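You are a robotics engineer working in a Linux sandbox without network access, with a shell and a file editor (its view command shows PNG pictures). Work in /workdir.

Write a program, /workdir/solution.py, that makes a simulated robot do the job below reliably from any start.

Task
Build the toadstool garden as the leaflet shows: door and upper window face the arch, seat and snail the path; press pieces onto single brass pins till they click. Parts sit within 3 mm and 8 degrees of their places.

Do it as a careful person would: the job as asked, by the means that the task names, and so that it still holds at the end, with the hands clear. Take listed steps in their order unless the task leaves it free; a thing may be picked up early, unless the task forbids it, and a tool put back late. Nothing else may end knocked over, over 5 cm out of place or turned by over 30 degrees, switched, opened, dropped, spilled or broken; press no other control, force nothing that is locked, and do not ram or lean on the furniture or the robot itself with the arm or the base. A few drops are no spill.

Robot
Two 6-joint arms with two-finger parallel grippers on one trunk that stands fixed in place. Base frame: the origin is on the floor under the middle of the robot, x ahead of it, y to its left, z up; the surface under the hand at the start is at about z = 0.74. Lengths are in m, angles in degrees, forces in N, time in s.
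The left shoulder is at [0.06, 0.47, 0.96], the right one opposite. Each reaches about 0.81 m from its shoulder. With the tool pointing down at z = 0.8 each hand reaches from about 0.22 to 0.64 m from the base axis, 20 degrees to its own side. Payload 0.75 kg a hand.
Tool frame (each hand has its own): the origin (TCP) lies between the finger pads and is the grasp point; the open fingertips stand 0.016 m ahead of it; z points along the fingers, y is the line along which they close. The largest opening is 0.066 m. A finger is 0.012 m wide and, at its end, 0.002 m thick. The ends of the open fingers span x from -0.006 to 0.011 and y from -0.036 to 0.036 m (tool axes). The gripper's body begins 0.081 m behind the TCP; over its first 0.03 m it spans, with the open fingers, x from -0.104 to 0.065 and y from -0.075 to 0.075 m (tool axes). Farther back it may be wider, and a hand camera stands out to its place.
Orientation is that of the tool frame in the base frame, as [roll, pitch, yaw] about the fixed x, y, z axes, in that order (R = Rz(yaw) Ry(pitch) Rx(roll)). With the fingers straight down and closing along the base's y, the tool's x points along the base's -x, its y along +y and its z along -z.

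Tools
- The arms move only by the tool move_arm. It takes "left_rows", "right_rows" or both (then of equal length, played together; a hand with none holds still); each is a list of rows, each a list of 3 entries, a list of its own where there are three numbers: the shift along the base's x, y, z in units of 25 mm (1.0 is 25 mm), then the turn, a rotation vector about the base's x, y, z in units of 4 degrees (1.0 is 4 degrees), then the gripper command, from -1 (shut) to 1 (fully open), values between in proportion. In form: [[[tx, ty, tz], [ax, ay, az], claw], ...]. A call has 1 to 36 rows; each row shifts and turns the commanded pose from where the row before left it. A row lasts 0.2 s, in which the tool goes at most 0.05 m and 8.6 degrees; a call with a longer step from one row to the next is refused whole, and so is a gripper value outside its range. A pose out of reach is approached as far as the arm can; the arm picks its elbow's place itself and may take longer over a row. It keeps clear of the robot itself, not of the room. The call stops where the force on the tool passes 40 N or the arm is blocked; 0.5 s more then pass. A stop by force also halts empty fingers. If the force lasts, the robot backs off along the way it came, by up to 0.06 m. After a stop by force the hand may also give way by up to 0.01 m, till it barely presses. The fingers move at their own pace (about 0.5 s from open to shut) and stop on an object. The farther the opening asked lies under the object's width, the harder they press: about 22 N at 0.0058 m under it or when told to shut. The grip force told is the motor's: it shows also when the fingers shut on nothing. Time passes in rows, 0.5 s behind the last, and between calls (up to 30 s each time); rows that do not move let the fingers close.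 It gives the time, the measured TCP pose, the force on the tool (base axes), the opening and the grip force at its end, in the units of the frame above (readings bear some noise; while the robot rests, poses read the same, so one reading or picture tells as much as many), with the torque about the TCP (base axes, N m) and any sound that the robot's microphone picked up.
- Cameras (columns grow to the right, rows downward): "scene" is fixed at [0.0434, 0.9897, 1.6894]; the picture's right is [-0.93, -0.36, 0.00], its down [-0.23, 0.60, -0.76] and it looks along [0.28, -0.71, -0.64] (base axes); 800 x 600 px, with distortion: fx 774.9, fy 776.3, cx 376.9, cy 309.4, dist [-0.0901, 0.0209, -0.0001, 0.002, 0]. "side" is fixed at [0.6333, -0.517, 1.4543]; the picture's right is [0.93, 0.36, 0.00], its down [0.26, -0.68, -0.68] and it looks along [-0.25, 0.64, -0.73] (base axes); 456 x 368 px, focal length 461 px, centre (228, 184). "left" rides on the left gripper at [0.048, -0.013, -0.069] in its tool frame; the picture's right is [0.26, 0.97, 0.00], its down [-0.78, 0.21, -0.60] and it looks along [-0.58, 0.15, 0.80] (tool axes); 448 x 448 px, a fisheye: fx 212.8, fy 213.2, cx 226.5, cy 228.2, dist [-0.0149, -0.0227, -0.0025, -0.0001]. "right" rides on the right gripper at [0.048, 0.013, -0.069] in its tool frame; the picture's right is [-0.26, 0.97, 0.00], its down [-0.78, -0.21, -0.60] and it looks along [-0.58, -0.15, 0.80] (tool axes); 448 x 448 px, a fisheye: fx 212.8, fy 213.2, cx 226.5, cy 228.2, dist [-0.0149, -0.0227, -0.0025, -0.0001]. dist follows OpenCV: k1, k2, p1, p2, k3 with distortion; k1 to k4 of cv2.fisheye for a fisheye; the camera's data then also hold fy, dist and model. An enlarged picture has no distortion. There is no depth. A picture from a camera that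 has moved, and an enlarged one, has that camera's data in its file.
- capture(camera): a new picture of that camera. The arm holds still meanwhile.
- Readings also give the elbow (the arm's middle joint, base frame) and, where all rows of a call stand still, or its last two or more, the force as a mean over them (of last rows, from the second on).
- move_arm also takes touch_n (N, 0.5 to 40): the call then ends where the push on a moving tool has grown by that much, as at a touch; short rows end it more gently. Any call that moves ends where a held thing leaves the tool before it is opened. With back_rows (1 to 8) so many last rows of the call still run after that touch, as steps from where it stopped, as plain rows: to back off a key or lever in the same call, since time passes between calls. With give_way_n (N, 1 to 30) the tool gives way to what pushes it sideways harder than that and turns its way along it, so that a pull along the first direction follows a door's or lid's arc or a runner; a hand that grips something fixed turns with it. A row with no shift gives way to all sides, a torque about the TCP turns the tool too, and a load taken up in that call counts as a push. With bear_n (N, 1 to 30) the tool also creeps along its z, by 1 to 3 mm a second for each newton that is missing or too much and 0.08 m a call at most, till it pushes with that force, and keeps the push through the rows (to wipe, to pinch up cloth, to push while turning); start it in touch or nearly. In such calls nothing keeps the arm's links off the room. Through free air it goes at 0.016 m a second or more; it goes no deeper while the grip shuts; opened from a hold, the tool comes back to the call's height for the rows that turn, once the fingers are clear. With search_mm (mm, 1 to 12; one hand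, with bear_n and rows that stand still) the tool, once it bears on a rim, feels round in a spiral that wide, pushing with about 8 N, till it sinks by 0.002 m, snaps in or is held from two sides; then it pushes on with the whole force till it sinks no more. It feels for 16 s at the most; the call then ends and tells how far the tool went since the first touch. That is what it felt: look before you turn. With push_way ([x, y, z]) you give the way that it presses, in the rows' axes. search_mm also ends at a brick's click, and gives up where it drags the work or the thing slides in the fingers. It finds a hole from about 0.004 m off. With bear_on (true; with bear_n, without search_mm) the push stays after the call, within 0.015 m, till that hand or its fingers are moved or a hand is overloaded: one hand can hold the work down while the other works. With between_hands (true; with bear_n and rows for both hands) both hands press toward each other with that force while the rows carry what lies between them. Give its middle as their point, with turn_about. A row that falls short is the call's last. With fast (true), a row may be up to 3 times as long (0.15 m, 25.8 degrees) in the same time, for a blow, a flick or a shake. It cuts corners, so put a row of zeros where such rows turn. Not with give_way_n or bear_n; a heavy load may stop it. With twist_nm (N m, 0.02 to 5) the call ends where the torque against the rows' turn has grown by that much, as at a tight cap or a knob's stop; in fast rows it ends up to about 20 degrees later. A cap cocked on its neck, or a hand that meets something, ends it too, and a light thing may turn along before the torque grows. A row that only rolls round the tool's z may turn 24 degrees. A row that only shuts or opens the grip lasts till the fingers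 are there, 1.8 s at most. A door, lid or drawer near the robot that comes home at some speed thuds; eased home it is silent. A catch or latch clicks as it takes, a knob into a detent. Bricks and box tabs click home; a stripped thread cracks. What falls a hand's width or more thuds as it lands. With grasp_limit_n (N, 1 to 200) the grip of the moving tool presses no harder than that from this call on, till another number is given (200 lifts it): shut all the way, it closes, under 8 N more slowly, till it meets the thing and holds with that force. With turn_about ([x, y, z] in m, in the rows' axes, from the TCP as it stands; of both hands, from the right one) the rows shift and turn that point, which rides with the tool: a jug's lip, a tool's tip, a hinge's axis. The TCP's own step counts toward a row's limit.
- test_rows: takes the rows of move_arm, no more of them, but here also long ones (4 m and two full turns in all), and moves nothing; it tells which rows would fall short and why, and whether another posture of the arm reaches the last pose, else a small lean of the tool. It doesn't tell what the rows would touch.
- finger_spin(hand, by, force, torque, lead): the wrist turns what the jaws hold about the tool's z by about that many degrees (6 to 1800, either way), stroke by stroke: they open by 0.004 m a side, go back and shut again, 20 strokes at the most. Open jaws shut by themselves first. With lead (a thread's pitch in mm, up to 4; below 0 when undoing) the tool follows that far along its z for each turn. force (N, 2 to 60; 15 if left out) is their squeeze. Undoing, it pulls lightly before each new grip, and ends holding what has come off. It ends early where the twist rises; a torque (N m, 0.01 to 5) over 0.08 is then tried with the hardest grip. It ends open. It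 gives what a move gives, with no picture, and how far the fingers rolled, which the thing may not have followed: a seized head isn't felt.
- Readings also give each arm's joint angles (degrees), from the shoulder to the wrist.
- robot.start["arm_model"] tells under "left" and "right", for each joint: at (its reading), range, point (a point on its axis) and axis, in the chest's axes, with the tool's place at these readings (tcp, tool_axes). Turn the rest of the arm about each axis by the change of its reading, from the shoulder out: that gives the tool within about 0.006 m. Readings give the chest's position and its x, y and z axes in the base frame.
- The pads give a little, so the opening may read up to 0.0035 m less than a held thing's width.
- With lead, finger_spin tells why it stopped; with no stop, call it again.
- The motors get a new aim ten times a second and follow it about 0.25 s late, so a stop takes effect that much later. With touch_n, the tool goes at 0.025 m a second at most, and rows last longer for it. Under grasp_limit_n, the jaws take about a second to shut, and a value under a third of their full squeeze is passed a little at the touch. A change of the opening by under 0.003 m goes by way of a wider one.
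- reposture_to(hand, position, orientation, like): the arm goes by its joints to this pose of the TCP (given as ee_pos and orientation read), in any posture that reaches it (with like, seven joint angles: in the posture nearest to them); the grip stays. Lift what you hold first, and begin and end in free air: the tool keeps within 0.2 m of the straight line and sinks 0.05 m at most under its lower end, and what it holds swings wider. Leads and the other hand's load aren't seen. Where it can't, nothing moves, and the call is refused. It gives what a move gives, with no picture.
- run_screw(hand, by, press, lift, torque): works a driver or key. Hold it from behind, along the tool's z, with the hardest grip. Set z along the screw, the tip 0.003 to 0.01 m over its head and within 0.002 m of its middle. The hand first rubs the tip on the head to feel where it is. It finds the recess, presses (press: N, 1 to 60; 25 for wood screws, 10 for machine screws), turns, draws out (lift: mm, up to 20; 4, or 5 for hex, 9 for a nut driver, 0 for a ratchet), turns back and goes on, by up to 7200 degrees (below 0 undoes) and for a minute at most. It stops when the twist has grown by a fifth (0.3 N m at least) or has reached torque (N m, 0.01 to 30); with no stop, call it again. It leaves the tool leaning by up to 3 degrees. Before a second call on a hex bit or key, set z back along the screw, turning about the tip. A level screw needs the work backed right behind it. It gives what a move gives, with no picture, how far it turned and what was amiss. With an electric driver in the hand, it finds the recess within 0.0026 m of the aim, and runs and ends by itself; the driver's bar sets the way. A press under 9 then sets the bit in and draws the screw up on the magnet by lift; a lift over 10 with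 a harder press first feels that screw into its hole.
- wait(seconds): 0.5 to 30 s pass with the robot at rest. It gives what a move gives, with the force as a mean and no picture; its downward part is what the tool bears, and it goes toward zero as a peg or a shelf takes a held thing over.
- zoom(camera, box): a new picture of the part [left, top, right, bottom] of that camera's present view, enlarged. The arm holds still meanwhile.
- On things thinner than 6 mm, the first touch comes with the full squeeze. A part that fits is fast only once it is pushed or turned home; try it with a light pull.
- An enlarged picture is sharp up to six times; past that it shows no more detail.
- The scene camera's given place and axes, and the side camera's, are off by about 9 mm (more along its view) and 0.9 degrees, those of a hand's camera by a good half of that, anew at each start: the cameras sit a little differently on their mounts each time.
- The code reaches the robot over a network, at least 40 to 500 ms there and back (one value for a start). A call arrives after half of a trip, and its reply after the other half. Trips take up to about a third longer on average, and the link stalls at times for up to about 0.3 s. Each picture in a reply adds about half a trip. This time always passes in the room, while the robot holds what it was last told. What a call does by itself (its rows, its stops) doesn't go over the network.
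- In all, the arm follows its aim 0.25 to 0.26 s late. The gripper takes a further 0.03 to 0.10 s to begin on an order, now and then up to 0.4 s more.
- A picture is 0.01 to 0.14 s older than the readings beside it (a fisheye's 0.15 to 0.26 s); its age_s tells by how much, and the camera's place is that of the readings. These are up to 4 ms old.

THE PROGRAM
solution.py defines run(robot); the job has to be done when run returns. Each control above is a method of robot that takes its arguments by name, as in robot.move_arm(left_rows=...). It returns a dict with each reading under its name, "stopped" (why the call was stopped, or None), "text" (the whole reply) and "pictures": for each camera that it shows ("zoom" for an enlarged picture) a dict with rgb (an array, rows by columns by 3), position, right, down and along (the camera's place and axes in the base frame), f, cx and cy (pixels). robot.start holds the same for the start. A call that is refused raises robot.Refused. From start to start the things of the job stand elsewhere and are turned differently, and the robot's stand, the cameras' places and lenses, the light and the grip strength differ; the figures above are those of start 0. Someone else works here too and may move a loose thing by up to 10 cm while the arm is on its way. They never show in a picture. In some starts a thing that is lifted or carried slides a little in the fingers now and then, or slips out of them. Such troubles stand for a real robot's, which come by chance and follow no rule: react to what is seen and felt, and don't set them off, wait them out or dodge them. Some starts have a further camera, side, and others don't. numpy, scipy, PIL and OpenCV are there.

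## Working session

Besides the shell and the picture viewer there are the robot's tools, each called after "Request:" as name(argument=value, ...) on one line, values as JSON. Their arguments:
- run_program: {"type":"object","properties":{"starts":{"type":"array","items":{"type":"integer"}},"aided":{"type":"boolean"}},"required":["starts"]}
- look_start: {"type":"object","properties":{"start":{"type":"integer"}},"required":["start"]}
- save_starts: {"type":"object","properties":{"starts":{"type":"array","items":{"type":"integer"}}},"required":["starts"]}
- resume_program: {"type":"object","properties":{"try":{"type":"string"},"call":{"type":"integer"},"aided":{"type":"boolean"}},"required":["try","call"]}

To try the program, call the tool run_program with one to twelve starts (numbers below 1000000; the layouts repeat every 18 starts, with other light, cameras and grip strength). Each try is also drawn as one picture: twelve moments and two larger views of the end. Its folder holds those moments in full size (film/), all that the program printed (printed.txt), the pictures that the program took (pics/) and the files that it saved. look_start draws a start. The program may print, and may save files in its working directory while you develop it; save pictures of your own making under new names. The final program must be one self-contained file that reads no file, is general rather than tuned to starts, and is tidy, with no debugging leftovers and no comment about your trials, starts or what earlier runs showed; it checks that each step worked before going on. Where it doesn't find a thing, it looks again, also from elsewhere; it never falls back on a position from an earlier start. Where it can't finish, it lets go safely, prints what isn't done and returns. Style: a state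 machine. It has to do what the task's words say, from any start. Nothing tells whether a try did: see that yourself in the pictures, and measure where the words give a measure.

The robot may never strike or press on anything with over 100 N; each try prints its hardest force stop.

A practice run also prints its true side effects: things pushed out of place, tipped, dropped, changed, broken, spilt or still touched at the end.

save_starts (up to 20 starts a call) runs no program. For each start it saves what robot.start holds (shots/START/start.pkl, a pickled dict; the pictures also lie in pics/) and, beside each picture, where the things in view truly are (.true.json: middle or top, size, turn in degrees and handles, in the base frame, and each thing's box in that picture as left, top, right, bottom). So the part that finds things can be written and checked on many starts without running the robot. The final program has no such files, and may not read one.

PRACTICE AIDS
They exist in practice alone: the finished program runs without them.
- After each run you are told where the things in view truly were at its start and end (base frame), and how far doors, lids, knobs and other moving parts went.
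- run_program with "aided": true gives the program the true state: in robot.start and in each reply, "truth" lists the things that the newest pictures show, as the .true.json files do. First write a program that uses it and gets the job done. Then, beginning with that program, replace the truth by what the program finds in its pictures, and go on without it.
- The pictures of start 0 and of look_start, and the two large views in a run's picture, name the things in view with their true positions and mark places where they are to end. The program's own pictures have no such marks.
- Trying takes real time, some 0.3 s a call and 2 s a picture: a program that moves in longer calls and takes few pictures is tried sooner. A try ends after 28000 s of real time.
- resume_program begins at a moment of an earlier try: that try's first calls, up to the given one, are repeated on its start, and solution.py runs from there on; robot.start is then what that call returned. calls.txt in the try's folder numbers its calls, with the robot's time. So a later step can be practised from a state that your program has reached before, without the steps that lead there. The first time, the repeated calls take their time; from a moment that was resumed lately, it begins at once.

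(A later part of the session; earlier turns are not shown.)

View /workdir/dev/v218.png

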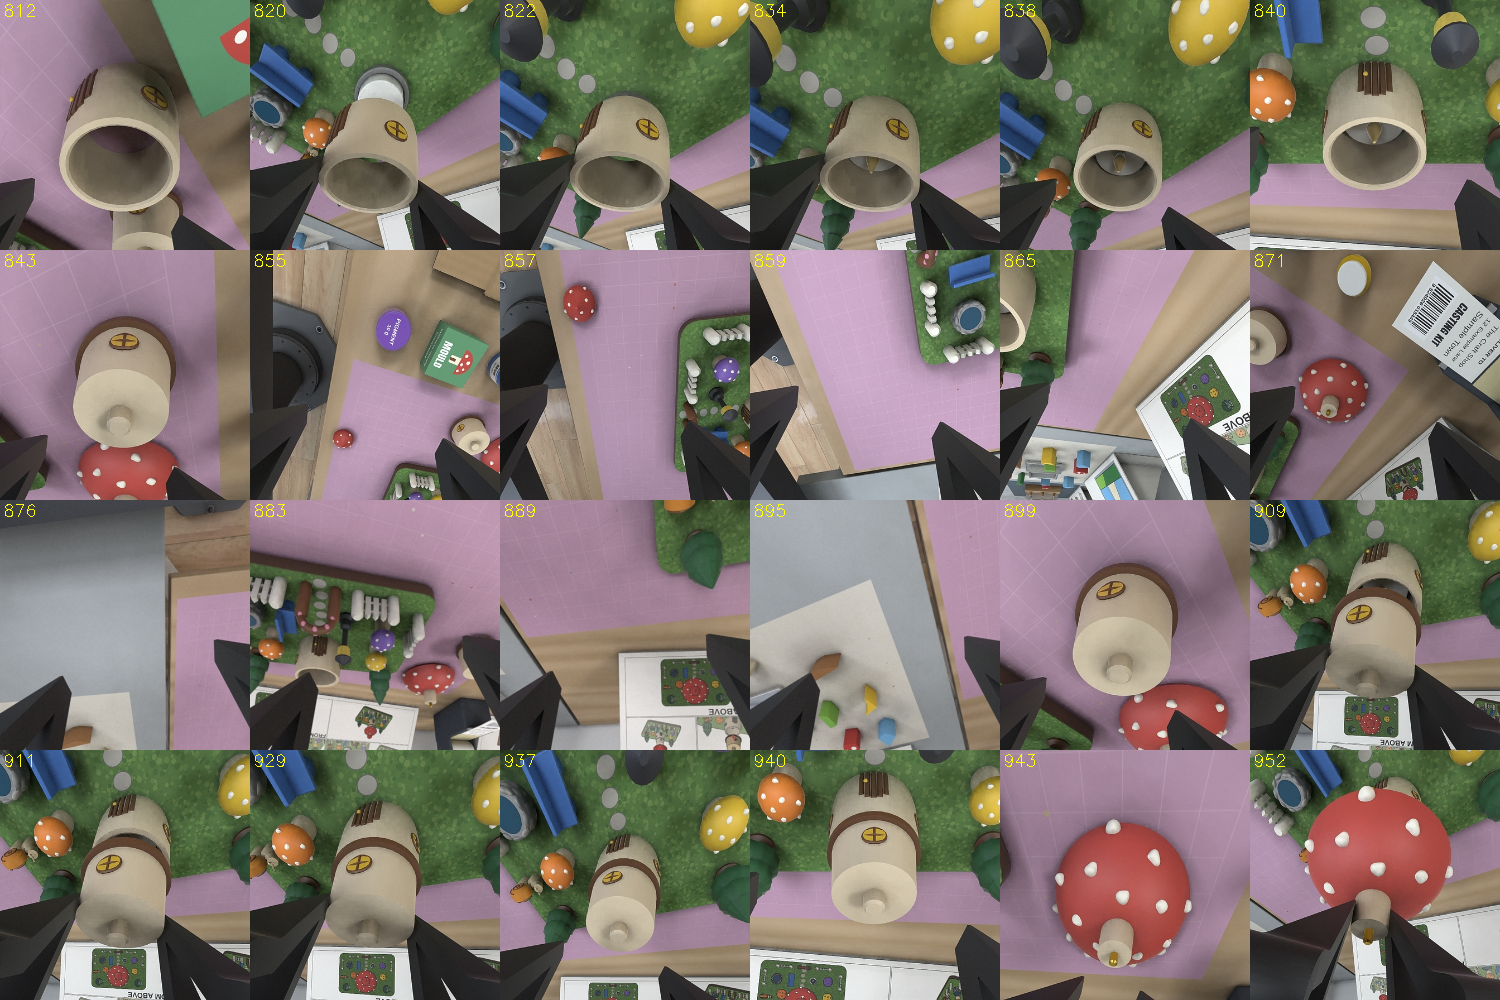

